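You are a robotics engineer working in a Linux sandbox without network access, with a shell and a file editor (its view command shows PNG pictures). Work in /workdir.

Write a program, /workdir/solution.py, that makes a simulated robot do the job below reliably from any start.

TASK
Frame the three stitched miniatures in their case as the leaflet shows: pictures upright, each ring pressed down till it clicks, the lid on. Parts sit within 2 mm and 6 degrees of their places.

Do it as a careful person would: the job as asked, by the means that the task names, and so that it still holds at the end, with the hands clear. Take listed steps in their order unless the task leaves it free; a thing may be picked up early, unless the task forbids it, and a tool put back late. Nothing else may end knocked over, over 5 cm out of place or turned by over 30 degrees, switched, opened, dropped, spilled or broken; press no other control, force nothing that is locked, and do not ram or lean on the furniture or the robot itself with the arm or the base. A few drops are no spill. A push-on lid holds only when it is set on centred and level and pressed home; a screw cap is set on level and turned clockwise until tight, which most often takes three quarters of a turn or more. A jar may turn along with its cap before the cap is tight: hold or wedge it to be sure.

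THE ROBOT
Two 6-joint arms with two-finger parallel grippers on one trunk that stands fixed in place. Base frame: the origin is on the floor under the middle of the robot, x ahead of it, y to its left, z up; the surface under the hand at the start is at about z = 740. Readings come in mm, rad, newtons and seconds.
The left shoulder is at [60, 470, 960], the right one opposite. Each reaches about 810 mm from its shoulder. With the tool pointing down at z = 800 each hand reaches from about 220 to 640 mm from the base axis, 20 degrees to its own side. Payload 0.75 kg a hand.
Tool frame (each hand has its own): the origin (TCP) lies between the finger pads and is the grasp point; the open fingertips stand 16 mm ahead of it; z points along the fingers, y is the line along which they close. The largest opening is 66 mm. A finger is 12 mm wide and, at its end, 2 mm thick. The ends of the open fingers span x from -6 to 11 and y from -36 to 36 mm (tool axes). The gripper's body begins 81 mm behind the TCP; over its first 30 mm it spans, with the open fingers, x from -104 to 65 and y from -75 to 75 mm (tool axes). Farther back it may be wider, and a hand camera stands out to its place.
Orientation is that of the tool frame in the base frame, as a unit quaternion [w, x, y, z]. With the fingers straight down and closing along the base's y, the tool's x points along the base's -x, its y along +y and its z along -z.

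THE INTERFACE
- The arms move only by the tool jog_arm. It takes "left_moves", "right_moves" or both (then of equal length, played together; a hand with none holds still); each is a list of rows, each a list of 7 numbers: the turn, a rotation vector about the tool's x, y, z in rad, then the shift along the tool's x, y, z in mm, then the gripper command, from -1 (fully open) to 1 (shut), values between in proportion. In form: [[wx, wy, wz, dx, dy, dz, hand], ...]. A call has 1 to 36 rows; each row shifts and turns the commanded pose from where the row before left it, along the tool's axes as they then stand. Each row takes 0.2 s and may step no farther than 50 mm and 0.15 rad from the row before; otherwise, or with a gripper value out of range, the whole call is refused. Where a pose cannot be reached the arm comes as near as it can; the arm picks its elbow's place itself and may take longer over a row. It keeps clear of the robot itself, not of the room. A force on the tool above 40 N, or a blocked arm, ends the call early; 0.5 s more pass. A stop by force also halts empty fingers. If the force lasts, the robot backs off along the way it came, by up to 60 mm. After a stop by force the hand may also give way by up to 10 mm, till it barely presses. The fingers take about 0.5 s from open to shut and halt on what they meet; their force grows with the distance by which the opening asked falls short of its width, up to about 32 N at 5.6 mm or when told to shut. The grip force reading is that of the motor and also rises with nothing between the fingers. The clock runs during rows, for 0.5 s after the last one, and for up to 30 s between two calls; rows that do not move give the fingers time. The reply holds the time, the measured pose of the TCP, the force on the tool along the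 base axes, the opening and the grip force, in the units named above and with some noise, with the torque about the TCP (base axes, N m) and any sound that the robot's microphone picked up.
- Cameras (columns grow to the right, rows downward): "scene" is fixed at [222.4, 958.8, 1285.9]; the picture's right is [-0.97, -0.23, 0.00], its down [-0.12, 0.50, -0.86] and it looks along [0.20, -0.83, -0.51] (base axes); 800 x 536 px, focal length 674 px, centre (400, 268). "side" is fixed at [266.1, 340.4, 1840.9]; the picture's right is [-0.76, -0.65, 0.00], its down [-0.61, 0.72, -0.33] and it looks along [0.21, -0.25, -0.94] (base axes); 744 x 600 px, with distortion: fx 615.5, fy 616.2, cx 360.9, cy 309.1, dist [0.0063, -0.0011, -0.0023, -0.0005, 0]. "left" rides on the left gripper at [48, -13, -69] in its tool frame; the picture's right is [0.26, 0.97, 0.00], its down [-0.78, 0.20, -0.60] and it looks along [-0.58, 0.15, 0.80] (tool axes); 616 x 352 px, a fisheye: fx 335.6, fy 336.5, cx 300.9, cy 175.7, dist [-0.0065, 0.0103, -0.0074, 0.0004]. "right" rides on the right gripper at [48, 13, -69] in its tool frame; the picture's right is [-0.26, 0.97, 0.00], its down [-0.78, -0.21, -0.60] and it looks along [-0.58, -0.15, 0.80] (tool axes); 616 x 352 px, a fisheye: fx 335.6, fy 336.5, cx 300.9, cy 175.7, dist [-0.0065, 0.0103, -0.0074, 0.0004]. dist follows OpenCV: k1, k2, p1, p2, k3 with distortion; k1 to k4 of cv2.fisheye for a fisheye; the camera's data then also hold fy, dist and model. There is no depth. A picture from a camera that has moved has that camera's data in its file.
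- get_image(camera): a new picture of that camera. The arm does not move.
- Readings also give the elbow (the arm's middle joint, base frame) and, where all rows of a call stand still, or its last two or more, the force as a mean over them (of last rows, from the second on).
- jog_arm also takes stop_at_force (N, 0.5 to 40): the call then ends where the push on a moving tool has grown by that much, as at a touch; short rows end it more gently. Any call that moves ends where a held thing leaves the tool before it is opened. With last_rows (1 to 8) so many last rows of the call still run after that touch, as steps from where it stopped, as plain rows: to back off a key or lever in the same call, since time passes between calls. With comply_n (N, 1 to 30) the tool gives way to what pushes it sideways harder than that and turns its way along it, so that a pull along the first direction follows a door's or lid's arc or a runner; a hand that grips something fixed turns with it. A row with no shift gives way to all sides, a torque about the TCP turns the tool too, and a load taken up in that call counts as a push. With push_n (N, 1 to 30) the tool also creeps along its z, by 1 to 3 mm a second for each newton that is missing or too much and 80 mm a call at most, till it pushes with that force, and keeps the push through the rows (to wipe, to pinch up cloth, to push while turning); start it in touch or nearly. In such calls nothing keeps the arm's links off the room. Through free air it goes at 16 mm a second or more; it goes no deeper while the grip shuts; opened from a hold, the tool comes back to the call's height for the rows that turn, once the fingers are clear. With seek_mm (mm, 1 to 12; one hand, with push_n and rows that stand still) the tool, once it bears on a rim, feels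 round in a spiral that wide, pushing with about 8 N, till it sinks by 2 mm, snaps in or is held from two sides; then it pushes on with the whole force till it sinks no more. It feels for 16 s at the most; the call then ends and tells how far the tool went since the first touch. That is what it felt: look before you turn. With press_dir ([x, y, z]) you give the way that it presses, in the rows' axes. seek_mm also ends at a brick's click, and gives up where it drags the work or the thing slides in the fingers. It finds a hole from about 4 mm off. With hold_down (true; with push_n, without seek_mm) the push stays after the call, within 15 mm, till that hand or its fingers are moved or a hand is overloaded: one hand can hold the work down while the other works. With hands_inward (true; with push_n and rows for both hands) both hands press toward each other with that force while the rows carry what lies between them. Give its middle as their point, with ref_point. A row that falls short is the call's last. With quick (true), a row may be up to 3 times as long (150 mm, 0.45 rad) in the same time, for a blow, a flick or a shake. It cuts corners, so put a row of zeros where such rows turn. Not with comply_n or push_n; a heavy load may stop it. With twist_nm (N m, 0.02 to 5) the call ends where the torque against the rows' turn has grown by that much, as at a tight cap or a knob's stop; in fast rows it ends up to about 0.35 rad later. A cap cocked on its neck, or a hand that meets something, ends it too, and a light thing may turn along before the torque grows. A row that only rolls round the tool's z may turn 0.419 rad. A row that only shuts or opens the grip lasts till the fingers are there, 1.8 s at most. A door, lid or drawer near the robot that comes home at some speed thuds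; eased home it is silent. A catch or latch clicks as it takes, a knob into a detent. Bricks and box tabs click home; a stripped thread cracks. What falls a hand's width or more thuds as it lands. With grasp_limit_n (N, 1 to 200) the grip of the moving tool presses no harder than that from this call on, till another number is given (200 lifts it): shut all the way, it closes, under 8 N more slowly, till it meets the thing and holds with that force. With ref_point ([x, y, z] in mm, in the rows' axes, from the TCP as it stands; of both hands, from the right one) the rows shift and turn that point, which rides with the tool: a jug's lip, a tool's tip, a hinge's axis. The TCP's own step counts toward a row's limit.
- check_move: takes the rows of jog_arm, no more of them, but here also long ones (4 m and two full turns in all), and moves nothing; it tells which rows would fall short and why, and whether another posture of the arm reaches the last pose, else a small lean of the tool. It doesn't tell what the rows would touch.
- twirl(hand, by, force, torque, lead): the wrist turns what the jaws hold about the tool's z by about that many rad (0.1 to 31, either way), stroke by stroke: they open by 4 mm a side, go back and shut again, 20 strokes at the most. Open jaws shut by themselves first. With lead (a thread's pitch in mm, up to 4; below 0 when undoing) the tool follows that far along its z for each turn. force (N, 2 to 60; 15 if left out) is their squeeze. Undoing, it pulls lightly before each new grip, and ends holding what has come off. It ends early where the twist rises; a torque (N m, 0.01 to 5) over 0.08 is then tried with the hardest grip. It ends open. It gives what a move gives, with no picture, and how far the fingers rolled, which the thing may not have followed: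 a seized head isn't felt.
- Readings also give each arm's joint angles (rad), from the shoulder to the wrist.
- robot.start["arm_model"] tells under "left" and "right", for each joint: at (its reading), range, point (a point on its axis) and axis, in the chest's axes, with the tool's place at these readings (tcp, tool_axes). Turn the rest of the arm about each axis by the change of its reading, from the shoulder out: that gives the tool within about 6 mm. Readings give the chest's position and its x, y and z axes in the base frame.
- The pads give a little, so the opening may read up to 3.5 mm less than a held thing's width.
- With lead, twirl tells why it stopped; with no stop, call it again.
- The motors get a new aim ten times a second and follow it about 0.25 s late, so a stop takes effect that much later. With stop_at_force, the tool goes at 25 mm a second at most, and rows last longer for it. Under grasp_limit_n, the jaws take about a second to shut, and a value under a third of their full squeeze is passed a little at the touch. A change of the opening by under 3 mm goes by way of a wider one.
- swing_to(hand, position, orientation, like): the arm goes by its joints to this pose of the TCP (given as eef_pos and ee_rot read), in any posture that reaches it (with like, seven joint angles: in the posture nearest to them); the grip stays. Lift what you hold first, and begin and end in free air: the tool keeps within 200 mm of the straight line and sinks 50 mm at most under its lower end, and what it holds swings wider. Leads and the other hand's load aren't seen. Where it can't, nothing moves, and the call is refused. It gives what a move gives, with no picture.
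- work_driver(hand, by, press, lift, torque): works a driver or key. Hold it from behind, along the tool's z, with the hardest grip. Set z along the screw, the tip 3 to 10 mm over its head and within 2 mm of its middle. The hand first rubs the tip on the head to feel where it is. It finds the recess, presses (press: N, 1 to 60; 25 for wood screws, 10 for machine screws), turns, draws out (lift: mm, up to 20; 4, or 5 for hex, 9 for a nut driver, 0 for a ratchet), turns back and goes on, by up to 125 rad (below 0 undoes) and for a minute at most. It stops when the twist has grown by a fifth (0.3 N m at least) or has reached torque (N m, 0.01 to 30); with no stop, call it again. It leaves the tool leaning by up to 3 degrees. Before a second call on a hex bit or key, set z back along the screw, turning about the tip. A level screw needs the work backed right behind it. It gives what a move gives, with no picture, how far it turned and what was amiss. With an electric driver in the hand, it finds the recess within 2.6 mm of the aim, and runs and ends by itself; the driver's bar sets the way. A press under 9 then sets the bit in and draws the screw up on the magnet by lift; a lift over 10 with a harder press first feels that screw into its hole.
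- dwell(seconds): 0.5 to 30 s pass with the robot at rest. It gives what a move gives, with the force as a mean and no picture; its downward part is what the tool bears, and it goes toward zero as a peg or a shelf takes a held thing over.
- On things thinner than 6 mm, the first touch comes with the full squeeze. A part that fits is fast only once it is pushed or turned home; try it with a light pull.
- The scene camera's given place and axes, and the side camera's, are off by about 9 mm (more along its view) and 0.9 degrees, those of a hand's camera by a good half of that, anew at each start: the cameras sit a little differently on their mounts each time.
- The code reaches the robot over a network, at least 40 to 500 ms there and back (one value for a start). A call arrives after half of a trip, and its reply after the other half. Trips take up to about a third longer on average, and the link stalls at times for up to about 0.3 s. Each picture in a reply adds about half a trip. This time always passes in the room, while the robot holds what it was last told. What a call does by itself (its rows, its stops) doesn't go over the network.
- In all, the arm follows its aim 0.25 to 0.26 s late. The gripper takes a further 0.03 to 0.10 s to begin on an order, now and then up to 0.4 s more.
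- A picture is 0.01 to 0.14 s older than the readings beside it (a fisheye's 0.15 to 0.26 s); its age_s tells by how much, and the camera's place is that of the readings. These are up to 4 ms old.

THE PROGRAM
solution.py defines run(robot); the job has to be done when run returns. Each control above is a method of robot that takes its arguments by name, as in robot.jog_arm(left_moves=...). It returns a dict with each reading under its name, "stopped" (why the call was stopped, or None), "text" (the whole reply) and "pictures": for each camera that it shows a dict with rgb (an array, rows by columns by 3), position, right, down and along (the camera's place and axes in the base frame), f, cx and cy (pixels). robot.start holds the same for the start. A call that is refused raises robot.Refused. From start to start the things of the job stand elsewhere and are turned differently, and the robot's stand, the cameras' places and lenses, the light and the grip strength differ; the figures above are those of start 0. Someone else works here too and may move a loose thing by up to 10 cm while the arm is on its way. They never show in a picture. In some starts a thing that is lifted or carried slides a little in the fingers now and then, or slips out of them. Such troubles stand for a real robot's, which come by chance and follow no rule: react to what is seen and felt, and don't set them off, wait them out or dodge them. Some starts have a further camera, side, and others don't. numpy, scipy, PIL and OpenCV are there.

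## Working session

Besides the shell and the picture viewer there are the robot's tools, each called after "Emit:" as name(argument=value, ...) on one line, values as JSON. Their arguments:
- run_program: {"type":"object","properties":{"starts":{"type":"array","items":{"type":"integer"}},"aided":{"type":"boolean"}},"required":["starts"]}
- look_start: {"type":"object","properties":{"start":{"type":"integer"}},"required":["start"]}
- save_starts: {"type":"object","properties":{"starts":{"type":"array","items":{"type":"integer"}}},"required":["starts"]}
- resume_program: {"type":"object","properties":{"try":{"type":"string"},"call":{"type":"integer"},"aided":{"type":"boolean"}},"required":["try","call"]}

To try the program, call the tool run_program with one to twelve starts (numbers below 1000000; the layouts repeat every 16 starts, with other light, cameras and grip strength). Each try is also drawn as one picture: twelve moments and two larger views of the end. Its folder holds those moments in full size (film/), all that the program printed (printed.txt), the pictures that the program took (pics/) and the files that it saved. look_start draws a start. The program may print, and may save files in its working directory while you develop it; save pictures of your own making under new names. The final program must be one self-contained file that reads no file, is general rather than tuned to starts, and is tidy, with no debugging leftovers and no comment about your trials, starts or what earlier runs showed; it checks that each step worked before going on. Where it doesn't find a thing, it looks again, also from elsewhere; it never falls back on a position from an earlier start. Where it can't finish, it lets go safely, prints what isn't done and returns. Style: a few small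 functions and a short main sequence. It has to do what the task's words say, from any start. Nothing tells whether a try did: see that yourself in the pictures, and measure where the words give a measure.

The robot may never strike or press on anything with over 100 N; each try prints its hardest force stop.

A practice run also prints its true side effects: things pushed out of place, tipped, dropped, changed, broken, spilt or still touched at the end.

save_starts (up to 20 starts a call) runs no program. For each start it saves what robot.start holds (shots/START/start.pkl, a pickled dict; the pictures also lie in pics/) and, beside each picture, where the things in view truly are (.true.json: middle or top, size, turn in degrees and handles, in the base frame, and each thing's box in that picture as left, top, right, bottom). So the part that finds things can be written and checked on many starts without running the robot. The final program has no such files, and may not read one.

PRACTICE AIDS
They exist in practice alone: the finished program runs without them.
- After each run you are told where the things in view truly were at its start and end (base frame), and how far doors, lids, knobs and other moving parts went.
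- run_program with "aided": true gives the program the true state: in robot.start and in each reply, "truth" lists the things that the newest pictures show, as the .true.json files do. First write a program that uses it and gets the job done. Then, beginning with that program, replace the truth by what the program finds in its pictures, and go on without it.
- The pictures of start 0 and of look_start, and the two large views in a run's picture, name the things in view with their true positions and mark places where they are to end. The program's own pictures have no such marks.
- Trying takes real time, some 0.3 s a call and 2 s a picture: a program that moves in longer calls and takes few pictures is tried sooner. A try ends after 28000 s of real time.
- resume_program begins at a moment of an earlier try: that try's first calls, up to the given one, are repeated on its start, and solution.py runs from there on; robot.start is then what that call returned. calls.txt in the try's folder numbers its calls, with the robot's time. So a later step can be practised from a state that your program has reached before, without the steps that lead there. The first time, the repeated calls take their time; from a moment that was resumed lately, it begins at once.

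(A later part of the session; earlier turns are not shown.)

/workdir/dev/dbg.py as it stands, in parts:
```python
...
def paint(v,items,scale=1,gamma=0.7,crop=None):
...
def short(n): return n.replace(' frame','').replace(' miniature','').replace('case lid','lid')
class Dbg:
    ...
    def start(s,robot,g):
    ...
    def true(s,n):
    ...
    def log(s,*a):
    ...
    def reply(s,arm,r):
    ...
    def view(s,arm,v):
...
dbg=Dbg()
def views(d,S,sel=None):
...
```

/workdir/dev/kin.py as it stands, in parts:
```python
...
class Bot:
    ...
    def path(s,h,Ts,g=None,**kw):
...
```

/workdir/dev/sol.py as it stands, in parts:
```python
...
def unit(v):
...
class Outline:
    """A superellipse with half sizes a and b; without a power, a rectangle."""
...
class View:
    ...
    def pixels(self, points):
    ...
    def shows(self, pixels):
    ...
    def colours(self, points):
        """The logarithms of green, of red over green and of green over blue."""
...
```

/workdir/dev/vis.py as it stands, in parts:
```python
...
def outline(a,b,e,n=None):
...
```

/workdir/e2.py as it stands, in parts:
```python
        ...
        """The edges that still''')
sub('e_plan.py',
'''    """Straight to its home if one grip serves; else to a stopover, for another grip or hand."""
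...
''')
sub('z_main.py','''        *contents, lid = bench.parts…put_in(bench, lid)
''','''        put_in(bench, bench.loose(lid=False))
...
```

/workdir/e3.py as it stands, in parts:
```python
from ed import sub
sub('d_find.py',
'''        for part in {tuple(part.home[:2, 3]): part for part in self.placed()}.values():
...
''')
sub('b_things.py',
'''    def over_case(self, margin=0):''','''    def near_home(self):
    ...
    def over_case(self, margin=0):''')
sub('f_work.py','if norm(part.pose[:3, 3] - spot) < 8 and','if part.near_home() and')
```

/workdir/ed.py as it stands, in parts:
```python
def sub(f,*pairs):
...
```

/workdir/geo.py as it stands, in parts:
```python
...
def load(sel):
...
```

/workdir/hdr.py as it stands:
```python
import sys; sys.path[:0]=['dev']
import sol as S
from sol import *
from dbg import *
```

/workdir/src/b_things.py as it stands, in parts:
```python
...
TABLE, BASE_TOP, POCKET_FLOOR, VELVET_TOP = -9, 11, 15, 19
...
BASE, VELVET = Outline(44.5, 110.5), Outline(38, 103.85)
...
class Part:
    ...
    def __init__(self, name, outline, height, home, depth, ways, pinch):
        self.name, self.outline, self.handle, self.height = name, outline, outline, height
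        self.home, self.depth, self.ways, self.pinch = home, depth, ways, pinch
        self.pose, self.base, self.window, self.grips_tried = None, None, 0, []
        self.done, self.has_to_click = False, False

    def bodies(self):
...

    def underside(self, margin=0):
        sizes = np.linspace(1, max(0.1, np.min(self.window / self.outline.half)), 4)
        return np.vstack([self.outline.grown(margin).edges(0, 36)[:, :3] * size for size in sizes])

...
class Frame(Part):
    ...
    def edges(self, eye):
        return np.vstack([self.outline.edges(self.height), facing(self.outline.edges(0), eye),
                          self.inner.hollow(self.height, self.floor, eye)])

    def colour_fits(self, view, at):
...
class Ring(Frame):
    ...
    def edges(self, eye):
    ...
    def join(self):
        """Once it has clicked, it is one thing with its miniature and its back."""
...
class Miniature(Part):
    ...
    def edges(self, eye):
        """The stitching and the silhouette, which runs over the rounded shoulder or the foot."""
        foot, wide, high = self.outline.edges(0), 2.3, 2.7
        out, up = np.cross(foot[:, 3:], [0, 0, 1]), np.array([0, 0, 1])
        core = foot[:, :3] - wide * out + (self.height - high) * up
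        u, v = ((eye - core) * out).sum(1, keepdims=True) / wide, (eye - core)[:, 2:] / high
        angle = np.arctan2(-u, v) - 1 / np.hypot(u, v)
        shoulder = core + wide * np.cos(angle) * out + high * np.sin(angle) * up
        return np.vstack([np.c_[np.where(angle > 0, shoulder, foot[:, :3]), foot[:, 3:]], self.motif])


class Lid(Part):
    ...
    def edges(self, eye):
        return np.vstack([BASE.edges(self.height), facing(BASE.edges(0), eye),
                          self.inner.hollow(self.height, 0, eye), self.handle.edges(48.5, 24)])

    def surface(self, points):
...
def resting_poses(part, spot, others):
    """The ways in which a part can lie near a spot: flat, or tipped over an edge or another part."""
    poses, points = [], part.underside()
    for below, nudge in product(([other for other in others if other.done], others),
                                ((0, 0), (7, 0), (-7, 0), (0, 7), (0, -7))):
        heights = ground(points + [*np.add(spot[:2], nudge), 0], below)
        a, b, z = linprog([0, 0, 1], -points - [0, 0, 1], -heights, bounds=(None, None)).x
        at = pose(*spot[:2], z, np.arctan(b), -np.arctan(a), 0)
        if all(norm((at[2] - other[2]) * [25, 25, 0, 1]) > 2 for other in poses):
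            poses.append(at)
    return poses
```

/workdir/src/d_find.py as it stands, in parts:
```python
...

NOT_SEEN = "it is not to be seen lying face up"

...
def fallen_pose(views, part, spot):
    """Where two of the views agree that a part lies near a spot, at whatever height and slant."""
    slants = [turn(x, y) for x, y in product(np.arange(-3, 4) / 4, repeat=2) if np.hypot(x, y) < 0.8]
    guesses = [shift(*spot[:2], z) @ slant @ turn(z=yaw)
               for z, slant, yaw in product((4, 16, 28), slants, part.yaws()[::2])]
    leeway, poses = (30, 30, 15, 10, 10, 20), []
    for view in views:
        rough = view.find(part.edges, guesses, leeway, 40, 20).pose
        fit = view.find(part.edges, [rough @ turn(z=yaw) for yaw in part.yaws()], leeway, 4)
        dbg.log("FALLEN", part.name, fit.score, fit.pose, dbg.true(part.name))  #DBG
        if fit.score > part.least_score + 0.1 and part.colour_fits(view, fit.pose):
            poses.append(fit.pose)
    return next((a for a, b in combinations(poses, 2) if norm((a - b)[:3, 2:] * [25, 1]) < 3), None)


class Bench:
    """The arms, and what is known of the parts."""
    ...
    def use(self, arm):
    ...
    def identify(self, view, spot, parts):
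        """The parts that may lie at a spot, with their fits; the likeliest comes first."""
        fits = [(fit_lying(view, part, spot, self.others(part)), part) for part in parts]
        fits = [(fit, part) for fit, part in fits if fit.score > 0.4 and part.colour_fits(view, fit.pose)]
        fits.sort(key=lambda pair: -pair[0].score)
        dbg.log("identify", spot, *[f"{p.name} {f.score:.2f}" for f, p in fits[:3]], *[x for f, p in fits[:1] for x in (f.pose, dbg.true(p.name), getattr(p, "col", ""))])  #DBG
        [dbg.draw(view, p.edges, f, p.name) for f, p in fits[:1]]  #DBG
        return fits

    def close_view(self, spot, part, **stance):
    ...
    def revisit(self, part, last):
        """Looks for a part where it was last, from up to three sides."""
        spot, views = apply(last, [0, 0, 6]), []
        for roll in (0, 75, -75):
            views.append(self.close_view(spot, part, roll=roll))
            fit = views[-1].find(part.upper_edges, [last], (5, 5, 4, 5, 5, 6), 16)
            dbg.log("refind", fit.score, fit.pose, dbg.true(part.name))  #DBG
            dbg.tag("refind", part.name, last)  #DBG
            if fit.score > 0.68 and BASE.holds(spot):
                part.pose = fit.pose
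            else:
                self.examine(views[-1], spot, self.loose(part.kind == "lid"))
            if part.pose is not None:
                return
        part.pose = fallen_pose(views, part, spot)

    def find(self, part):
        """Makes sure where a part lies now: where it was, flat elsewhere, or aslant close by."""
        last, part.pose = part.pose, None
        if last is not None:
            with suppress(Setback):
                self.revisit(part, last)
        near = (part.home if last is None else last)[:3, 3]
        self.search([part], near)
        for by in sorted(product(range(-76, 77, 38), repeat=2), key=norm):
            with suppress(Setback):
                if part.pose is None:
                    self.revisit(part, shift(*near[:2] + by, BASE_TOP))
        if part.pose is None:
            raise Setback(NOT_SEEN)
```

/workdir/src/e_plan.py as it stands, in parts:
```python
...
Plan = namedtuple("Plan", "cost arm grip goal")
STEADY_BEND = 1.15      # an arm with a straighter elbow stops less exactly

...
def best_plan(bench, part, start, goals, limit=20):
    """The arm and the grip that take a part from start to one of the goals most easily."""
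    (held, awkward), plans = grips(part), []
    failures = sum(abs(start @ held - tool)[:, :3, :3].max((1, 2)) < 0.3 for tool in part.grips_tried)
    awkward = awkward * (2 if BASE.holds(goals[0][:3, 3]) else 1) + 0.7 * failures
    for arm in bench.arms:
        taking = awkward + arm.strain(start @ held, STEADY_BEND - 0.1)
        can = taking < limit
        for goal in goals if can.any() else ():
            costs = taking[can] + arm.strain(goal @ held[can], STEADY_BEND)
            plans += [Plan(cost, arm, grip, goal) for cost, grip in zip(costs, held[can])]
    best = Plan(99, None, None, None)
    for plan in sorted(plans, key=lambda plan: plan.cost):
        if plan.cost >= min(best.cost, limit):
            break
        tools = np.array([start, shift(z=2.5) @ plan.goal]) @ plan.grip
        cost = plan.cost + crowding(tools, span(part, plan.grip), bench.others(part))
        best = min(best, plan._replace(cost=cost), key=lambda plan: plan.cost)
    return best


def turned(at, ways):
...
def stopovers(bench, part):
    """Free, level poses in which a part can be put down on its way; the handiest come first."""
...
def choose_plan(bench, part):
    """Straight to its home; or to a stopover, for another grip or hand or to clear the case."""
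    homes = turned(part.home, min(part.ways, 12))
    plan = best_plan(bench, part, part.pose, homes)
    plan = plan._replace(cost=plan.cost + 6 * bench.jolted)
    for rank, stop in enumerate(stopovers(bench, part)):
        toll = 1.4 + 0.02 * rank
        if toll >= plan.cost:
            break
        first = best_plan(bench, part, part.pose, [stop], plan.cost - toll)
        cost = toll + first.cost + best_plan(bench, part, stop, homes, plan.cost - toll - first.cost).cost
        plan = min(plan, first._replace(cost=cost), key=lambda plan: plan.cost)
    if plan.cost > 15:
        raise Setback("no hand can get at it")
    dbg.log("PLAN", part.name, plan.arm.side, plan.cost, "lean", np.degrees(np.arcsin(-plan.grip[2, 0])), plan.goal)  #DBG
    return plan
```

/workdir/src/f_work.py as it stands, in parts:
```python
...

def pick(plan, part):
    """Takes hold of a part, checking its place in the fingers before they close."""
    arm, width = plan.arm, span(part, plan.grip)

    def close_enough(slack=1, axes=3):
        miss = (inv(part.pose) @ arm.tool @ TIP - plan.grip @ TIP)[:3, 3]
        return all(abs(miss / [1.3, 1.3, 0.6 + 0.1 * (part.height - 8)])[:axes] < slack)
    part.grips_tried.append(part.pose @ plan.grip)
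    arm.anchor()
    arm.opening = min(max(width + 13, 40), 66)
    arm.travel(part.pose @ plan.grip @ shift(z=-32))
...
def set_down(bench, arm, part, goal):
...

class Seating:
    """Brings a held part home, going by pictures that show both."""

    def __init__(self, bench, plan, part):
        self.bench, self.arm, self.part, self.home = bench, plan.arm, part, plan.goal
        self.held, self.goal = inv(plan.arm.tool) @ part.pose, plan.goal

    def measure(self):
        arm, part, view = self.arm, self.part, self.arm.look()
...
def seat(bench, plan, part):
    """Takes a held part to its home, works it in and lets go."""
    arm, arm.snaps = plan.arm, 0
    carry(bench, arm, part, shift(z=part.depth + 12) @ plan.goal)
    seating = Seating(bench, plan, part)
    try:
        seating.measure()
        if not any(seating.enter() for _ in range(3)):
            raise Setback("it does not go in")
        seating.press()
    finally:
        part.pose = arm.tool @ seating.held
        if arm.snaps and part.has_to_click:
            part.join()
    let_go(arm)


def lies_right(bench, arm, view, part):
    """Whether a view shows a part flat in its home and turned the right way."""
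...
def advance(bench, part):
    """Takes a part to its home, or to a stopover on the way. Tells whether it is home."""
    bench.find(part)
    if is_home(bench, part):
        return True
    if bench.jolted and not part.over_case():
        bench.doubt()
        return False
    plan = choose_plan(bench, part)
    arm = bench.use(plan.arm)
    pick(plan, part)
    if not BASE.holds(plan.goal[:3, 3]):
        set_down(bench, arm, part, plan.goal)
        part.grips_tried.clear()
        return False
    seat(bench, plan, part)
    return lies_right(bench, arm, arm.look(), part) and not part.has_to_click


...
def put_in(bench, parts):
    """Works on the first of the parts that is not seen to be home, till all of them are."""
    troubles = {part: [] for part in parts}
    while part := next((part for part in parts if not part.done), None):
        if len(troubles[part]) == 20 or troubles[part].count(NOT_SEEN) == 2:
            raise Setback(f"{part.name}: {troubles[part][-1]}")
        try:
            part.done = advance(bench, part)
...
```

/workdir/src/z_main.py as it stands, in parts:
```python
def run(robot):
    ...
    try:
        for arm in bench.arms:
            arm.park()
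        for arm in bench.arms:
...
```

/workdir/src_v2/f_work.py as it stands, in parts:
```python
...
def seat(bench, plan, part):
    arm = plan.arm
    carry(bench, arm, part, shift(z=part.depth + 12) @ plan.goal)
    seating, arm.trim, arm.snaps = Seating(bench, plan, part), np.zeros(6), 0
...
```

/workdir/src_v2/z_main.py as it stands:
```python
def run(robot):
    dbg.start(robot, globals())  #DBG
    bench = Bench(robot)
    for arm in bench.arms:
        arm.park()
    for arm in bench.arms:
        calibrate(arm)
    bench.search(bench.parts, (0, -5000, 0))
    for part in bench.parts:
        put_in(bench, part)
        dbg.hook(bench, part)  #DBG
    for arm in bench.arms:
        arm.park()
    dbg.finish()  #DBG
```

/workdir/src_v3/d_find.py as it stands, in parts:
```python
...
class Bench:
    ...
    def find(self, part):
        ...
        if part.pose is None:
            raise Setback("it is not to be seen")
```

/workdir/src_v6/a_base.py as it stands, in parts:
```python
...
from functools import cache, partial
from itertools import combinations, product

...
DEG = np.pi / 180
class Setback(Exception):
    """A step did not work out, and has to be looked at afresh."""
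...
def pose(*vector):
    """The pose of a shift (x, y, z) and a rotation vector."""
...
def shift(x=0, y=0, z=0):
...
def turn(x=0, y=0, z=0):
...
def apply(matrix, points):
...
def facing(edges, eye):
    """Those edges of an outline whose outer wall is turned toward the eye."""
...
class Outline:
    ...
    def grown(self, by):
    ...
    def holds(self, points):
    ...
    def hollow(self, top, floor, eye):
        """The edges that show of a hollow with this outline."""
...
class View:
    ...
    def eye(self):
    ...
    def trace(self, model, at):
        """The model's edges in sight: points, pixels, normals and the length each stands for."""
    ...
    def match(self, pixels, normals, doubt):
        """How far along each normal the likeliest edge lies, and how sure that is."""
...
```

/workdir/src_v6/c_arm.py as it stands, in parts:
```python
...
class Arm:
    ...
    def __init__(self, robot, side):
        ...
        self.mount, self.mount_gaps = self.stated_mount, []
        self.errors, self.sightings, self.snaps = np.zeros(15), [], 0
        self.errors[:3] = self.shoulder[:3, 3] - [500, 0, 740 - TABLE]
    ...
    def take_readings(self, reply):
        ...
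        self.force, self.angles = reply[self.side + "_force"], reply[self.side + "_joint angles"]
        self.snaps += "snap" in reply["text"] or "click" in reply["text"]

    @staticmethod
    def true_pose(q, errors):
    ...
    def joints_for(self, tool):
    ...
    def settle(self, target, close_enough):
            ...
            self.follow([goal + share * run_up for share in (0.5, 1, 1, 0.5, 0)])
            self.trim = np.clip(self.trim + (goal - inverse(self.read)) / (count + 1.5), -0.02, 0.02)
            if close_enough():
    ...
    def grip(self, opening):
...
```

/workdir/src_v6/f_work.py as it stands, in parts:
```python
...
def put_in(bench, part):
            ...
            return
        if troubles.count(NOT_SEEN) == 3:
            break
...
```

```bash
cd /workdir; cat > t9.py <<'E'
from hdr import *
ims=[]
for v in views('runs/028_start96',S,[127,128,129,131,147,148,149,151]):
    dbg.truth=v.x['truth'];tp=np.array(dbg.true('oval ring')[5:-1].split(),float)
    c=v.pixels(tp[:3]+[0,0,4]);r=int(335*40/norm(v.eye-tp[:3]))
    im=cv2.getRectSubPix(paint(v,[]),(2*r,2*r),(float(c[0]),float(c[1])));ims.append(cv2.resize(im,(320,320),interpolation=cv2.INTER_CUBIC))
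cv2.imwrite('/tmp/a.jpg',np.vstack([np.hstack(ims[i:i+4]) for i in (0,4)]))
E
python3 t9.py; n=$(grep -n "c420 v147 PLAN" runs/028_start96/log.txt | cut -d: -f1); sed -n "$n,+48p" runs/028_start96/log.txt | grep -E "M |press|home" | cut -c1-120
```

```text
1115  810 c433 v152   M seat 0.69 [-3.2 2.5 17.2 0.8 0.6 -0.3] p1.0 F [-8.1 4.3 1.0] case 0.82 [-0.1 -0.3 1.2 -0.5 -0.3 
1132  822 c440 v153   M line_up 0.70 [0.2 -0.1 13.3 -0.2 -0.7 -0.1] p0.8 F [0.7 -0.3 2.6] case 0.86 [-0.0 -0.5 0.6 -0.3 
1141  828 c444 v154   M line_up 0.69 [1.0 0.4 12.1 -0.4 -0.5 -0.1] p0.7 F [1.5 -1.1 3.1] case 0.87 [-0.1 -0.5 0.5 -0.4 -
1148  833 c447 v155   M line_up 0.68 [0.9 -0.8 13.3 -0.2 -0.6 -0.2] p0.8 F [1.3 -0.7 2.6] case 0.86 [0.0 -0.4 0.6 -0.3 -
1156  836 c450 v156   M enter 0.80 [-0.7 0.3 7.4 0.2 0.2 -0.3] p0.8 F [-5.9 4.4 3.6] case 0.87 [-0.1 -0.4 0.6 -0.5 -0.2 
1165  841 c452 v157   M enter 0.80 [-0.6 0.1 2.7 -1.3 0.2 -1.4] p1.3 F [-0.9 0.4 0.5] case 0.86 [-0.2 -0.4 0.7 -0.5 -0.3
1168  843 c453 v157   home [-0.1 -0.4 1.4] [-7.5 4.8 1.7]
1171  845 c454 v157   press [1.3 -1.1 0.5] [-1.6 0.9 2.0]
1175  847 c455 v157   press [1.0 -1.1 -0.6] [-4.3 3.0 4.8]
1181  849 c456 v157   press [1.6 -1.6 -0.5] [-6.4 3.5 7.2]
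1188  851 c457 v157   press [1.8 -1.7 -0.5] [-2.3 1.8 9.2]
1193  853 c458 v157   press [2.6 -1.9 -0.8] [-6.7 5.0 10.5]
1198  855 c459 v157   press [3.6 -2.7 -0.8] [-2.4 1.2 12.9]
1203  857 c460 v157   press [3.9 -2.9 -0.9] [-7.2 4.9 13.6]
1207  859 c461 v157   press [4.1 -3.1 -1.0] [-5.1 3.2 16.1]
1211  861 c462 v157   press [4.4 -3.5 -1.1] [-8.6 5.0 17.8]
1216  862 c463 v157   press [4.5 -3.7 -1.3] [-7.6 5.5 20.1]
1222  864 c464 v157   press [4.4 -3.6 -1.6] [-12.8 8.7 22.9]
1230  866 c465 v157   press [4.6 -3.7 -1.8] [-10.0 6.8 23.6]
1233  866 c466 v158   M press 0.81 [0.2 -0.5 -0.5 -0.8 0.4 -0.8] p0.1 F [-10.0 6.8 23.6] case 0.87 [1.0 -1.3 -0.1 -0.6 0
```

View /tmp/a.jpg

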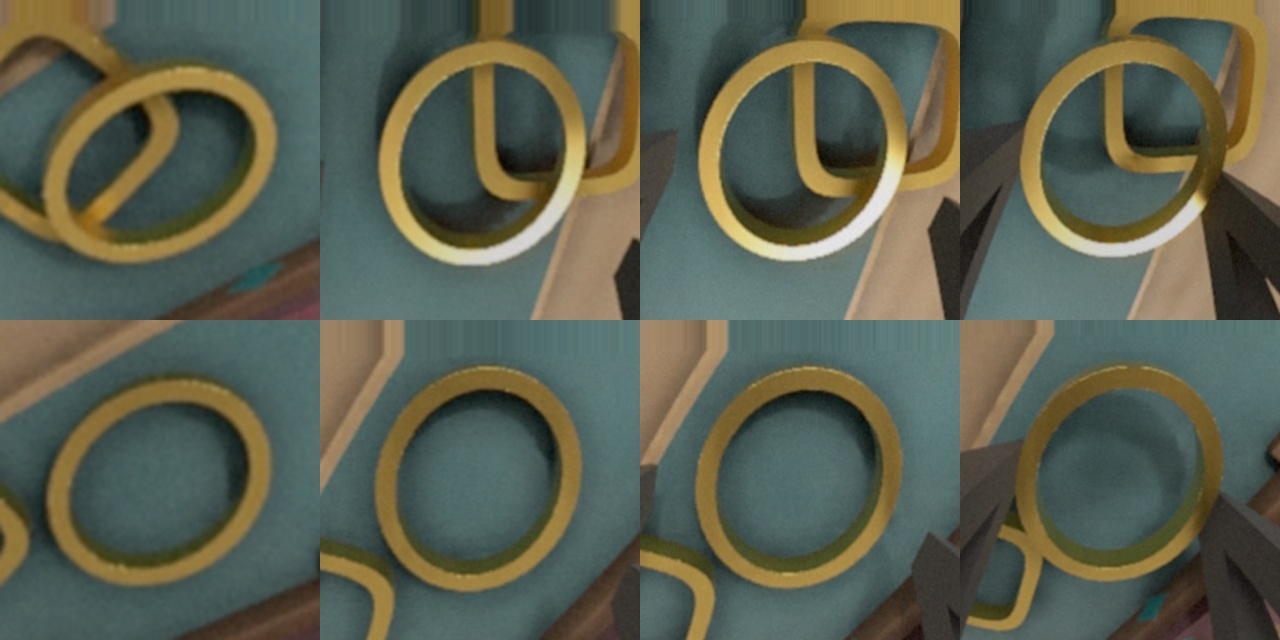

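```bash
cd /workdir; python3 - <<'E'
import glob,re,collections
n=collections.Counter();k=collections.Counter()
for f in sorted(glob.glob('runs/02[3-8]*/log.txt')):
    part=None;joined=set()
    for l in open(f):
        if ' PLAN ' in l: part=' '.join(l.split()[5:7]);snap=False;c=0
        if 'NOTE' in l and ('snap' in l or 'click' in l): snap=True
        if '  press [' in l: c+=1
        if 'M press' in l and 'ring' in part and part not in joined:
            up=float(l.split('TRUE[')[1].split()[3])<90
            n[up,snap]+=1
            if snap: joined.add(part);k[c]+=1
            elif up: print(f,part,l[:30])
print(n,sorted(k.items()))
E
```

```text
Counter({(True, True): 123, (False, False): 14}) [(0, 4), (1, 69), (2, 40), (3, 9), (6, 1)]
```

```bash
cd /workdir; cat runs/02[3-8]*/log.txt | grep -v " gap " | grep -B1 -E "NOTE.*(snap|click)" | grep -v -E "NOTE|^--" | awk '{print $5,($5=="M"?$6:"")}' | sort | uniq -c;  cat runs/02[3-8]*/log.txt | grep NOTE | cut -d' ' -f5- | sed 's/.*NOTE//; s/[0-9.]\+/N/g' | cut -c1-150 | sort | uniq -c | sort -rn | head; grep -v " gap " runs/028_start86/log.txt | grep -B12 -A3 "NOTE.*force" | cut -c1-220
```

```text
      4 M enter
      1 at 
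     69 home 
     50 press 
    124  heard: snap
     12  stopped in row N (left hand): the held thing left the tool; the commanded pose is now the measured one
     11  stopped in row N (right hand): the held thing left the tool; the commanded pose is now the measured one
      7  right hand out of reach, approached as far as the arm can: row N (row N: the arm would meet the robot's body; short by N mm and N rad)
      3  heard: pop
      1  stopped in row N (right hand): the force on the tool passed its limit at N N (the readings are from after the stop); the commanded pose is now the me
2957 2252 c1092 v370    FLAT 0.80 172.87 [-0.0 0.6 0.0 0.0 0.0 -0.7]
2961 2256 c1094 v371 RELEASED square ring 0.80 [0.2 0.7 0.2 0.1 -1.1 -0.7] hi 0.73 TRUE[0.0 -69.0 23.4 0.0 -91.0]
2961 2256 c1094 v371    FLAT 0.79 180.00 [0.1 0.7 0.0 0.0 -0.0 -0.6]
2964 2260 c1096 v372 refind 0.67 [10.5 -195.7 14.6 0.1 0.5 89.8] TRUE[25.0 -191.0 -0.1 0.0 90.0]
2965 2260 c1096 v372 identify [16.1 -192.8 16.4] lid 0.48 [14.2 -191.4 12.9 11.6 0.2 89.7] TRUE[25.0 -191.0 -0.1 0.0 90.0] 
2966 2260 c1096 v372 PLAN lid right 1.42 lean 25.00 [0.0 0.0 11.0 -0.0 0.0 180.0]
2967 2260 c1096 v372 anchored [1.6 -4.5 -0.5 -3.6 -1.8 6.1]
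2971 2267 c1098 v373 pre 0.36 [14.0 -189.8 11.5 10.3 0.0 89.5] TRUE[25.0 -191.0 -0.1 0.0 90.0]
2975 2276 c1102 v373   settle 4 [-0.3 -0.0 -0.7] [-0.8 -0.5 2.5 -0.1 -0.6 -0.5]
2977 2276 c1103 v374 over 0.40 [12.7 -189.6 11.5 10.3 -0.2 89.6] [2.1 -2.0 14.2]
2979 2279 c1104 v374   settle 1 [-1.3 0.3 1.1] [-2.1 2.9 -1.2 0.1 -0.2 -3.4]
2981 2279 c1105 v375 at 0.34 [13.4 -188.8 11.3 9.3 0.7 88.5] [-1.0 1.6 1.2]
2982 2281 c1106 v375 NOTE stopped in row 1 (right hand): the force on the tool passed its limit at 40 N (the readings are from after the stop); the commanded pose is now the measured one
2982 2281 c1106 v375 SETBACK stopped in row 1 (right hand): the force on the tool passed its limit at 40 N (the readings are from after the stop); the commanded pose is now the measured one
3002 2300 c1115 v377 CASE 0.74 [-0.2 0.0 1.1 0.0 0.2 -0.1]
3005 2304 c1117 v378 refind 0.85 [18.1 -194.9 0.4 -0.2 -0.2 89.5] TRUE[18.0 -195.0 -0.1 0.0 90.0]
```

```bash
cd /workdir; for f in $(grep -l "heard: pop" runs/02[3-8]*/log.txt); do echo == $f; grep -v " gap " $f | grep -B4 -A2 "heard: pop" | cut -c1-170; done; grep -c "out of reach" runs/02[3-8]*/log.txt | grep -v ":0"; for f in runs/02[3-8]*/log.txt; do grep -v " gap " $f | grep -A1 -B7 " at 0" | grep -B8 "heard: snap" | cut -c1-170| sed "s#^#$f #"; done | tail -9; grep "out of reach" runs/028*/log.txt | cut -c1-220
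```

```text
== runs/028_start81/log.txt
3259 2519 c1316 v423   settle 8 [-1.7 1.2 -1.9] [-0.4 4.2 -1.6 2.8 1.1 -0.3]
3261 2519 c1317 v424 over 0.42 [12.1 -46.2 16.1 4.0 8.9 -1.1] [-6.4 0.4 12.5]
3285 2534 c1325 v424   settle 8 [3.3 2.4 14.3] [-2.9 20.0 15.9 7.0 -15.2 -0.9]
3287 2534 c1326 v425 at 0.42 [13.9 -46.8 14.7 4.1 8.3 -0.4] [0.1 4.2 15.4]
3305 2545 c1332 v425 NOTE heard: pop
3312 2549 c1334 v425   settle 8 [2.9 3.1 15.4] [-6.2 20.0 11.0 4.3 -14.7 -0.8]
3314 2549 c1335 v426 at 0.42 [15.3 -45.9 14.9 3.9 8.7 0.0] [-0.4 3.0 15.3]
3320 2551 c1336 v426 NOTE heard: pop
3352 2564 c1343 v426   settle 8 [2.9 2.6 15.3] [-8.4 20.0 18.6 4.6 -20.0 -3.7]
3354 2564 c1344 v427 at 0.43 [16.6 -46.6 14.6 4.0 8.5 0.7] [0.0 4.3 15.2]
== runs/028_start82/log.txt
3857 2688 c1427 v507   settle 1 [-1.2 -0.1 -1.2] [-1.6 0.2 -0.9 -0.5 1.5 3.1]
3860 2688 c1428 v508 over 0.57 [-3.2 -31.5 24.8 6.8 8.2 19.0] [-2.5 3.2 13.5]
3884 2704 c1436 v508   settle 8 [3.5 1.9 12.8] [-1.8 20.0 11.2 -2.0 -11.0 -8.8]
3887 2704 c1437 v509 at 0.58 [2.0 -34.3 23.4 6.6 8.1 17.5] [-1.2 6.6 13.3]
3892 2706 c1438 v509 NOTE heard: pop
3925 2718 c1445 v509   settle 8 [3.3 1.8 13.3] [-12.5 20.0 13.8 -4.6 -13.5 -11.2]
3927 2718 c1446 v510 at 0.60 [4.9 -34.4 23.1 6.4 8.2 16.3] [-0.2 3.5 13.2]
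runs/023_start21/log.txt:14
runs/028_start82/log.txt 4121 2827 c1521 v533 anchored [1.7 -5.2 -15.1 4.9 3.8 0.4]
runs/028_start82/log.txt 4127 2833 c1523 v534 pre 0.73 [2.5 -66.4 23.2 0.4 -1.5 0.9] TRUE[1.0 -67.0 23.4 0.0 91.0]
runs/028_start82/log.txt 4129 2835 c1524 v534   settle 1 [0.2 -0.1 -0.5] [-0.5 0.0 -1.9 -0.6 0.6 -2.1]
runs/028_start82/log.txt 4131 2835 c1525 v535 over 0.71 [2.4 -66.4 22.7 0.7 -1.2 0.9] [0.4 0.3 14.9]
runs/028_start82/log.txt 4133 2837 c1526 v535   settle 1 [0.5 -0.1 -0.6] [-0.2 -4.2 5.1 -0.2 -6.3 -2.2]
runs/028_start82/log.txt 4137 2837 c1527 v536 at 0.69 [2.5 -66.4 23.0 0.4 -0.9 1.1] [0.2 -0.1 -1.1]
runs/028_start82/log.txt 4141 2842 c1529 v536   settle 2 [-0.2 0.5 0.2] [-0.8 -0.2 2.6 0.3 -3.6 -1.0]
runs/028_start82/log.txt 4143 2842 c1530 v537 at 0.69 [2.4 -66.4 22.5 0.4 -1.0 1.1] [-0.1 0.6 0.4]
runs/028_start82/log.txt 4147 2844 c1531 v537 NOTE heard: snap
```

View /workdir/runs/028_start86/o/372.jpg

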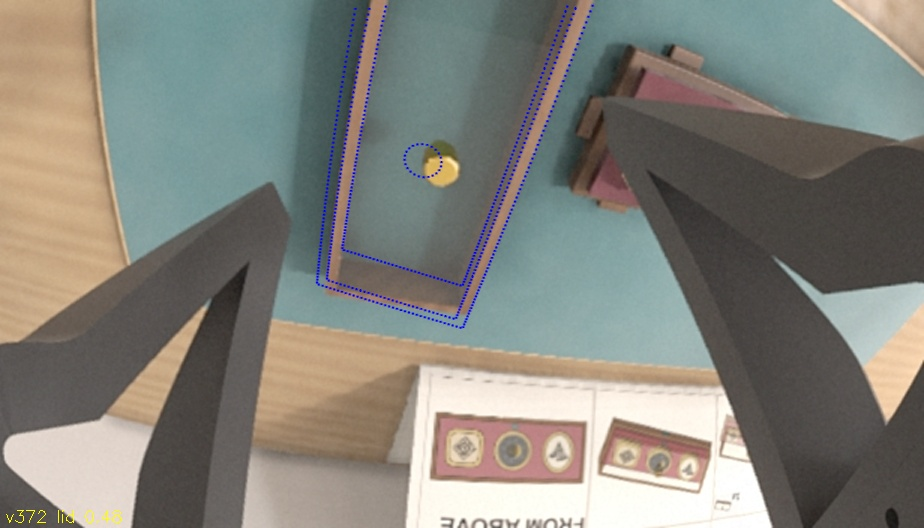

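```bash
cd /workdir; cp -r src src_v7; cat runs/02[356]*/log.txt | grep "  settle" | sed 's/.*settle //; s/[][]//g' | awk '{print $4}' | sort -n | awk '{a[NR]=$1} END{print NR,a[1],a[int(NR*.01)],a[int(NR*.99)],a[NR-3],a[NR-2],a[NR-1],a[NR]}'
cat > t10.py <<'E'
from hdr import *
import glob
r=[];o=[]
for d in sorted(glob.glob('runs/02[3-8]*')):
    for v in views(d,S,'survey'):
        if v.id>60: break
        dbg.truth=v.x['truth'];tp=np.array(dbg.true('lid')[5:-1].split(),float)
        p=tp[:3]+[0,0,48]
        if tp[3]<2 and v.shows(v.pixels(p+Outline(8,8,2).edges(0,8)[:,:3])).all() and unit(v.eye-p)[2]>0.6:
            c=np.median(v.colours(p+Outline(4,4,2).edges(0,12)[:,:3]),0);r.append(c)
            o.append(np.median(v.colours(p+[0,22,0]+Outline(4,4,2).edges(0,12)[:,:3]),0))
for x in (r,o): print(len(x));print(np.percentile(x,[0,2,10,50,90,98,100],axis=0).T)
E
python3 t10.py
```

```text
1472 -7.3 -3.3 2.6 3.4 3.5 3.5 4.0
166
[[-0.13 -0.04  0.11  0.24  0.37  0.49  0.66]
 [ 0.27  0.46  0.48  0.51  0.54  0.55  0.56]
 [ 0.11  0.75  0.82  0.87  0.89  0.91  0.92]]
166
[[-1.02 -0.81 -0.63 -0.38 -0.15 -0.03  0.02]
 [-0.03 -0.02  0.01  0.14  0.39  0.41  0.42]
 [ 0.02  0.02  0.02  0.04  0.11  0.15  0.17]]
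```

```bash
cd /workdir; cat > e4.py <<'E'
from ed import sub
sub('a_base.py','import combinations, product','import combinations, islice, product')
sub('b_things.py',
'''        self.done, self.has_to_click = False, False
''','''        self.done, self.has_to_click, self.face_down = False, False, False

    def edges(self, eye):
        """The edges of its outer wall: all that a part shows while it lies face down."""
        return np.vstack([self.outline.edges(self.height), facing(self.outline.edges(0), eye)])
''',
'''    def underside(self, margin=0):''','''    def looks_right(self, view, at):
        """Whether a view shows its colour in this pose, and the edges on its face."""
        points, pixels, normals, _ = view.trace(self.edges, at)
        face = self.outline.grown(-3).holds(apply(inv(at), points))
        return self.colour_fits(view, at) and view.match(pixels, normals, 1)[1] @ face >= 0.2 * face.sum()

    def underside(self, margin=0):''',
'''        return np.vstack([self.outline.edges(self.height), facing(self.outline.edges(0), eye),
                          self.inner.hollow(self.height, self.floor, eye)])
''','''        if self.face_down and self.floor:
            return super().edges(eye)
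        return np.vstack([super().edges(eye), self.inner.hollow(self.height, self.floor, eye)])
''',
'''        foot, wide, high = self''','''        if self.face_down:
            return super().edges(eye)
        foot, wide, high = self''',
'''        return np.vstack([BASE.edges(self.height), facing(BASE.edges(0), eye),
                          self.inner.hollow(self.height, 0, eye), self.handle.edges(48.5, 24)])
''','''        return np.vstack([super().edges(eye), self.inner.hollow(self.height, 0, eye), self.handle.edges(48.5, 24)])

    def colour_fits(self, view, at):
        knob = view.colours(apply(at, self.handle.grown(-3.7).edges(48, 12)[:, :3]))
        return np.median(knob @ [1, 0, 1]) > 0.4
''',
'''    poses, points = [], part.underside()
    for below, nudge in product(([other for other in others if other.done], others),
                                ((0, 0), (7, 0), (-7, 0), (0, 7), (0, -7))):
''','''    poses, nudges = [], ((0, 0, 0), (7, 0, 36), (-7, 0, 72), (0, 7, 108), (0, -7, 144))
    for below, (*nudge, yaw) in product(([other for other in others if other.done], others), nudges):
        points = apply(turn(z=yaw * DEG), part.underside())
''')
sub('c_arm.py',
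'''self.errors, self.sightings, self.snaps = np.zeros(15), [], 0''','''self.errors, self.sightings, self.snaps, self.pops = np.zeros(15), [], 0, 0''',
''' or "click" in reply["text"]
''',''' or "click" in reply["text"]
        self.pops += "pop" in reply["text"]
''',
'''            self.trim = np.clip(''','''            if count and (self.tool - target)[2, 3] > 7:
                raise Setback("something is in the way of the hand")
            self.trim = np.clip(''')
sub('d_find.py',
'"it is not to be seen lying face up"','"it is not to be seen"',
'''part.least_score + 0.1 and part.colour_fits(view, fit.pose):''','''part.least_score + 0.1 and fit.pose[2, 2] > 0.55 and part.looks_right(view, fit.pose):''',
'0.4 and part.colour_fits(','0.4 and part.looks_right(',
'fit.score > 0.68 and BASE.holds(spot):','fit.score > 0.68 and BASE.holds(spot) and part.looks_right(views[-1], fit.pose):',
'''        """Makes sure where a part lies now: where…raise Setback(NOT_SEEN)
''','''        """Makes sure where a part lies now: where it was, flat elsewhere, or aslant close by.

        A back or a miniature that is not found is looked for by its other side the next time.
        """
        last, part.pose = shift() if part.pose is None else part.pose, None
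        around = [shift(*last[:2, 3] + by, BASE_TOP) for by in sorted(product(range(-76, 77, 38), repeat=2), key=norm)]
        for look in (partial(self.revisit, part, last), partial(self.search, [part], last[:3, 3]),
                     *(partial(self.revisit, part, at) for at in around)):
            with suppress(Setback):
                look()
            if part.pose is not None:
                return
        part.pose, part.face_down = last, part.kind in ("back", "miniature") and not part.face_down
        raise Setback(NOT_SEEN)
''')
sub('e_plan.py',
'''    return plan
''','''    return plan


def turning_plans(bench, part):
    """Two plans: to stand a part on its edge, then to take it from its other side and lay it down."""
    on_edge, pairs = pose(0, 0, part.outline.half[1], np.pi / 2, 0, 0), []
    for stop in islice(stopovers(bench, part), 120):
        first = best_plan(bench, part, part.pose, turned(stop @ on_edge, 2))
        if first.arm:
            pairs.append((first, best_plan(bench, part, first.goal @ part.other_side, turned(stop, 8))))
    first, second = min(pairs, key=lambda pair: pair[0].cost + pair[1].cost, default=(NO_PLAN, NO_PLAN))
    if first.cost + second.cost > 20:
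        raise Setback("no hand can turn it over")
    [dbg.log("TURN", part.name, p.arm.side, p.cost, "lean", np.degrees(np.arcsin(-p.grip[2, 0])), p.goal, p.arm.joints_for(p.goal @ p.grip)) for p in (first, second)]  #DBG
    return first, second
''',
'''STEADY_BEND = ''','''NO_PLAN = Plan(99, None, None, None)
STEADY_BEND = ''','best = Plan(99, None, None, None)','best = NO_PLAN')
sub('b_things.py','''False, False, False
''','''False, False, False
        self.other_side = pose(0, 0, height, 0, np.pi, 0)
''')
sub('f_work.py',
'''class Seating:''','''def turn_over(bench, part):
    try:
        for plan, side in zip(turning_plans(bench, part), (np.eye(4), part.other_side)):
            part.pose = part.pose @ side
            pick(bench, plan, part)
            set_down(bench, plan.arm, part, plan.goal)
    finally:
        part.face_down = False


class Seating:''',
'def pick(plan, part):','def pick(bench, plan, part):',
'arm, width = plan.arm, span','arm, width = bench.use(plan.arm), span',
'''    plan = choose_plan(bench, part)
    arm = bench.use(plan.arm)
    pick(plan, part)…not part.has_to_click
''','''    if part.face_down:
        turn_over(bench, part)
        return False
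    plan = choose_plan(bench, part)
    plan.arm.snaps = 0
    pick(bench, plan, part)
    if not BASE.holds(plan.goal[:3, 3]):
        set_down(bench, plan.arm, part, plan.goal)
        part.grips_tried.clear()
        return False
    seat(bench, plan, part)
    part.face_down = part.has_to_click      # a ring looks the same either way up, but clicks only one way
    return lies_right(bench, plan.arm, plan.arm.look(), part) and not part.has_to_click
''',
'    arm, arm.snaps = plan.arm, 0\n','    arm = plan.arm\n',
'count(NOT_SEEN) == 2','count(NOT_SEEN) == 3')
E
python3 e4.py; python3 build.py lib; cat > t11.py <<'E'
from hdr import *
import json,os
dbg.log=lambda *a: print(*map(fmt,a))
for s in map(int,sys.argv[1:]):
    T={short(t['name']):t for f in('scene','side','left','right') if os.path.exists(f'shots/{s}/pics/000_{f}.true.json') for t in json.load(open(f'shots/{s}/pics/000_{f}.true.json'))['things']}
    class R: start=pickle.load(open(f'shots/{s}/start.pkl','rb'))
    b=Bench(R);c=np.array(T['miniature case']['centre']);t0=time.time()
    for a in b.arms: a.errors[:2]=a.shoulder[:2,3]-c[:2]
    for p in b.parts:
        t=T[p.name];p.pose=resting_poses(p,np.array(t['centre'])-c,[])[0]@turn(z=(t['yaw']+90)*DEG)
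    for p in b.parts[0:9:4]:
        try: turning_plans(b,p)
        except Setback as e: print(e)
    print(time.time()-t0)
E
python3 t11.py 0 3 11
```

```text
undefined set() unused {'_'}
TURN oval back left 1.31 lean -25.00 [-87.0 240.0 24.0 90.0 -45.0 180.0] [-0.9 0.7 2.0 1.3 1.2 -2.7]
TURN oval back left 1.35 lean 40.00 [-87.0 240.0 0.0 -0.0 0.0 135.0] [-0.1 0.7 1.7 -0.6 1.3 2.5]
TURN moon left 1.88 lean 43.00 [-87.0 160.0 22.0 -90.0 -90.0 0.0] [-1.0 0.6 2.1 1.4 1.0 1.2]
TURN moon left 1.57 lean 43.00 [-87.0 160.0 0.0 -0.0 0.0 135.0] [-0.3 0.9 1.4 -0.5 1.5 2.5]
TURN square ring left 1.85 lean 40.00 [-87.0 160.0 25.0 -90.0 0.0 180.0] [-0.2 0.6 2.1 -1.3 0.9 -0.6]
TURN square ring left 1.41 lean 40.00 [-87.0 160.0 0.0 -0.0 0.0 -45.0] [-0.3 0.8 1.6 -0.6 1.2 2.4]
55.116881132125854
TURN oval back left 5.67 lean 46.00 [-40.0 240.0 24.0 90.0 -45.0 0.0] [-0.8 0.7 1.8 0.9 1.1 1.1]
TURN oval back left 1.35 lean 40.00 [-40.0 240.0 0.0 -0.0 0.0 -45.0] [-0.1 0.8 1.4 -0.5 1.4 2.5]
TURN moon left 1.35 lean 40.00 [20.0 320.0 22.0 90.0 0.0 0.0] [-0.5 1.0 1.2 0.7 1.5 0.8]
TURN moon left 1.19 lean -25.00 [20.0 320.0 0.0 -0.0 0.0 0.0] [0.0 0.7 1.6 -0.6 0.9 -1.2]
TURN square ring left 1.56 lean 40.00 [-87.0 160.0 25.0 -90.0 0.0 180.0] [-0.2 0.6 2.1 -1.3 0.9 -0.6]
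TURN square ring left 1.41 lean 40.00 [-87.0 160.0 0.0 -0.0 0.0 -45.0] [-0.3 0.8 1.6 -0.6 1.2 2.4]
48.697484493255615
TURN oval back left 1.35 lean 40.00 [-185.0 320.0 15.0 -90.0 45.0 -0.0] [-0.4 0.9 1.5 -0.8 1.3 -0.7]
TURN oval back left 1.68 lean 40.00 [-185.0 320.0 -9.0 -0.0 0.0 135.0] [-0.5 0.8 1.6 -0.8 1.1 2.3]
TURN moon left 1.57 lean 43.00 [-87.0 160.0 22.0 -90.0 0.0 180.0] [-0.6 1.0 1.1 -1.0 0.9 -1.7]
TURN moon right 1.59 lean 43.00 [-87.0 160.0 0.0 -0.0 0.0 180.0] [0.7 0.9 1.3 1.0 0.7 -1.6]
TURN square ring right 1.71 lean 40.00 [-165.0 -160.0 16.0 90.0 0.0 180.0] [-0.1 0.6 2.2 1.2 1.0 0.5]
TURN square ring right 1.39 lean 40.00 [-165.0 -160.0 -9.0 -0.0 0.0 180.0] [0.7 0.7 1.8 -0.6 1.2 2.6]
18.33727216720581/workdir/dev/sol.py:1104: UserWarning: Gimbal lock detected. Setting third angle to zero since it is not possible to uniquely determine all angles.
  [dbg.log("TURN", part.name, p.arm.side, p.cost, "lean", np.degrees(np.arcsin(-p.grip[2, 0])), p.goal, p.arm.joints_for(p.goal @ p.grip)) for p in (first, second)]  #DBG
```

```bash
cd /workdir; python3 - <<'E'
from ed import sub
sub('z_main.py','''    for arm in bench.arms:
        with suppress''','''    if any(arm.pops for arm in bench.arms):
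        print("A ring was heard to pop off, and may not have clicked in again.")
    for arm in bench.arms:
        with suppress''')
E
cat > exp/flip.py <<'E'
import warnings; warnings.simplefilter("ignore")
_adv = advance; _seen = set(); _slow = np.random.default_rng().integers(6)
def advance(bench, part):
    if part.kind != "lid" and part.name not in _seen:
        _seen.add(part.name); bench.find(part); part.face_down = True
        dbg.log("FLIPPING", part.name); turn_over(bench, part)
        bench.close_view(part.pose[:3, 3], part); dbg.log("FLIPPED", part.name, dbg.true(part.name))
        part.face_down = part.kind != "ring" and part is not bench.parts[_slow] and dbg.truth[part.name]["tilt"] > 120
    return _adv(bench, part)
E
python3 build.py exp/flip.py
```

```text
undefined set() unused {'_'}
```

Emit:
run_program(starts=[64,67,75,70], aided=true)

```text
start 64: the program ran to its end; ended at 4532 s after 1850 calls; force stops 0; side effects: none; picture: runs/029_start64/film.png
truly, at the start (base frame, mm): oval frame back middle [384.0, 430.0, 753.0], turned -49.0 degrees; posy miniature middle [518.0, 520.0, 746.0], turned -6.0 degrees; square frame back middle [586.0, 344.0, 753.0], turned 0.0 degrees; sampler miniature middle [465.0, 406.0, 755.0], turned 14.0 degrees; round frame back middle [640.0, 207.0, 753.0], turned 107.0 degrees; moon miniature middle [665.0, 320.0, 755.0], turned -108.0 degrees; case lid middle [574.0, -290.0, 773.0], turned -174.0 degrees; oval frame ring middle [391.0, -325.0, 750.0], turned 30.0 degrees; square frame ring middle [392.0, 59.0, 753.0], turned 15.0 degrees; round frame ring middle [666.0, -182.0, 753.0], turned -4.0 degrees; miniature case middle [500.0, 80.0, 758.0], turned -90.0 degrees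; teal project board middle [540.0, 80.0, 747.0], turned -90.0 degrees
truly, at the end (base frame, mm): oval frame back middle [501.0, 147.0, 768.0], turned -89.0 degrees; posy miniature middle [501.0, 147.0, 775.0], turned -89.0 degrees; square frame back middle [501.0, 11.0, 768.0], turned -90.0 degrees; sampler miniature middle [502.0, 10.0, 775.0], turned -180.0 degrees; round frame back middle [501.0, 79.0, 768.0], turned -152.0 degrees; moon miniature middle [501.0, 79.0, 775.0], turned -90.0 degrees; case lid middle [574.0, -290.0, 773.0], turned -174.0 degrees; oval frame ring middle [501.0, 147.0, 776.0], turned -91.0 degrees; square frame ring middle [392.0, 59.0, 753.0], turned 15.0 degrees; round frame ring middle [433.0, -51.0, 776.0], turned 45.0 degrees
Stopped (round ring: it is not to be seen). Not in place: round ring, square ring, lid

start 67: the program ran to its end; ended at 1580 s after 422 calls; force stops 0; side effects: none; picture: runs/029_start67/film.png
truly, at the start (base frame, mm): oval frame back middle [620.0, 123.0, 753.0], turned 34.0 degrees; posy miniature middle [595.0, 375.0, 755.0], turned -138.0 degrees; square frame back middle [629.0, 263.0, 753.0], turned 58.0 degrees; sampler miniature middle [378.0, 369.0, 755.0], turned -8.0 degrees; round frame back middle [361.0, 296.0, 750.0], turned -152.0 degrees; moon miniature middle [606.0, 514.0, 746.0], turned -44.0 degrees; case lid middle [582.0, -272.0, 773.0], turned -178.0 degrees; oval frame ring middle [374.0, -72.0, 753.0], turned 164.0 degrees; square frame ring middle [400.0, 92.0, 753.0], turned -119.0 degrees; round frame ring middle [605.0, 28.0, 753.0], turned -118.0 degrees; miniature case middle [500.0, 80.0, 758.0], turned -90.0 degrees; teal project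 board middle [540.0, 80.0, 747.0], turned -90.0 degrees
truly, at the end (base frame, mm): oval frame back middle [720.0, 145.0, 750.0], turned -84.0 degrees; posy miniature middle [595.0, 375.0, 755.0], turned -138.0 degrees; square frame back middle [629.0, 263.0, 753.0], turned 58.0 degrees; sampler miniature middle [378.0, 369.0, 755.0], turned -8.0 degrees; round frame back middle [361.0, 296.0, 750.0], turned -152.0 degrees; moon miniature middle [606.0, 514.0, 746.0], turned -44.0 degrees; case lid middle [582.0, -272.0, 773.0], turned -178.0 degrees; oval frame ring middle [374.0, -72.0, 753.0], turned 164.0 degrees; square frame ring middle [400.0, 92.0, 753.0], turned -119.0 degrees; round frame ring middle [605.0, 28.0, 753.0], turned -118.0 degrees
Stopped (oval back: no hand can get at it). Not in place: oval back, round back, square back, posy, moon, sampler, oval ring, round ring, square ring, lid

start 75: the program ran to its end; ended at 4886 s after 1819 calls; force stops 0; side effects: none; picture: runs/029_start75/film.png
truly, at the start (base frame, mm): oval frame back middle [672.0, 297.0, 744.0], turned -168.0 degrees; posy miniature middle [701.0, -134.0, 755.0], turned 157.0 degrees; square frame back middle [545.0, 231.0, 751.0], turned 141.0 degrees; sampler miniature middle [463.0, -127.0, 755.0], turned -128.0 degrees; round frame back middle [431.0, 102.0, 753.0], turned 61.0 degrees; moon miniature middle [671.0, 173.0, 755.0], turned -18.0 degrees; case lid middle [561.0, -388.0, 773.0], turned -20.0 degrees; oval frame ring middle [598.0, -518.0, 753.0], turned 94.0 degrees; square frame ring middle [411.0, -48.0, 750.0], turned 170.0 degrees; round frame ring middle [401.0, -618.0, 744.0], turned -151.0 degrees; miniature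 case middle [550.0, -170.0, 758.0], turned -90.0 degrees; teal project board middle [590.0, -170.0, 747.0], turned -90.0 degrees
truly, at the end (base frame, mm): oval frame back middle [553.0, -100.0, 768.0], turned -90.0 degrees; posy miniature middle [553.0, -101.0, 775.0], turned -90.0 degrees; square frame back middle [552.0, -236.0, 768.0], turned -90.0 degrees; sampler miniature middle [552.0, -236.0, 775.0], turned -90.0 degrees; round frame back middle [552.0, -169.0, 768.0], turned 112.0 degrees; moon miniature middle [552.0, -169.0, 775.0], turned -90.0 degrees; case lid middle [553.0, -168.0, 785.0], turned -90.0 degrees; oval frame ring middle [553.0, -100.0, 776.0], turned 90.0 degrees; square frame ring middle [552.0, -236.0, 776.0], turned 0.0 degrees; round frame ring middle [552.0, -169.0, 776.0], turned 131.0 degrees; miniature case middle [552.0, -168.0, 758.0], turned -90.0 degrees
The three miniatures are framed and the lid is on.

start 70: the program ran to its end; ended at 6474 s after 1951 calls; force stops 0; side effects: none; picture: runs/029_start70/film.png
truly, at the start (base frame, mm): oval frame back middle [645.0, 112.0, 753.0], turned 52.0 degrees; posy miniature middle [607.0, 188.0, 755.0], turned -94.0 degrees; square frame back middle [374.0, 149.0, 753.0], turned 177.0 degrees; sampler miniature middle [372.0, 9.0, 755.0], turned -115.0 degrees; round frame back middle [367.0, 338.0, 751.0], turned 27.0 degrees; moon miniature middle [650.0, 266.0, 755.0], turned 7.0 degrees; case lid middle [629.0, -327.0, 773.0], turned 179.0 degrees; oval frame ring middle [394.0, -413.0, 751.0], turned 124.0 degrees; square frame ring middle [393.0, -175.0, 753.0], turned 35.0 degrees; round frame ring middle [431.0, -251.0, 753.0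], turned 2.0 degrees; miniature case middle [500.0, -20.0, 758.0], turned -90.0 degrees; teal project board middle [540.0, -20.0, 747.0], turned -90.0 degrees
truly, at the end (base frame, mm): oval frame back middle [501.0, 47.0, 768.0], turned -90.0 degrees; posy miniature middle [501.0, 47.0, 775.0], turned -92.0 degrees; square frame back middle [501.0, -89.0, 768.0], turned -90.0 degrees; sampler miniature middle [501.0, -89.0, 775.0], turned 180.0 degrees; round frame back middle [501.0, -20.0, 768.0], turned -156.0 degrees; moon miniature middle [501.0, -20.0, 775.0], turned -90.0 degrees; case lid middle [629.0, -327.0, 773.0], turned 179.0 degrees; oval frame ring middle [334.0, -105.0, 764.0], turned -134.0 degrees; square frame ring middle [393.0, -175.0, 753.0], turned 35.0 degrees; round frame ring middle [431.0, -251.0, 753.0], turned 2.0 degrees
Stopped (oval ring: it is not to be seen). Not in place: oval ring, round ring, square ring, lid
```

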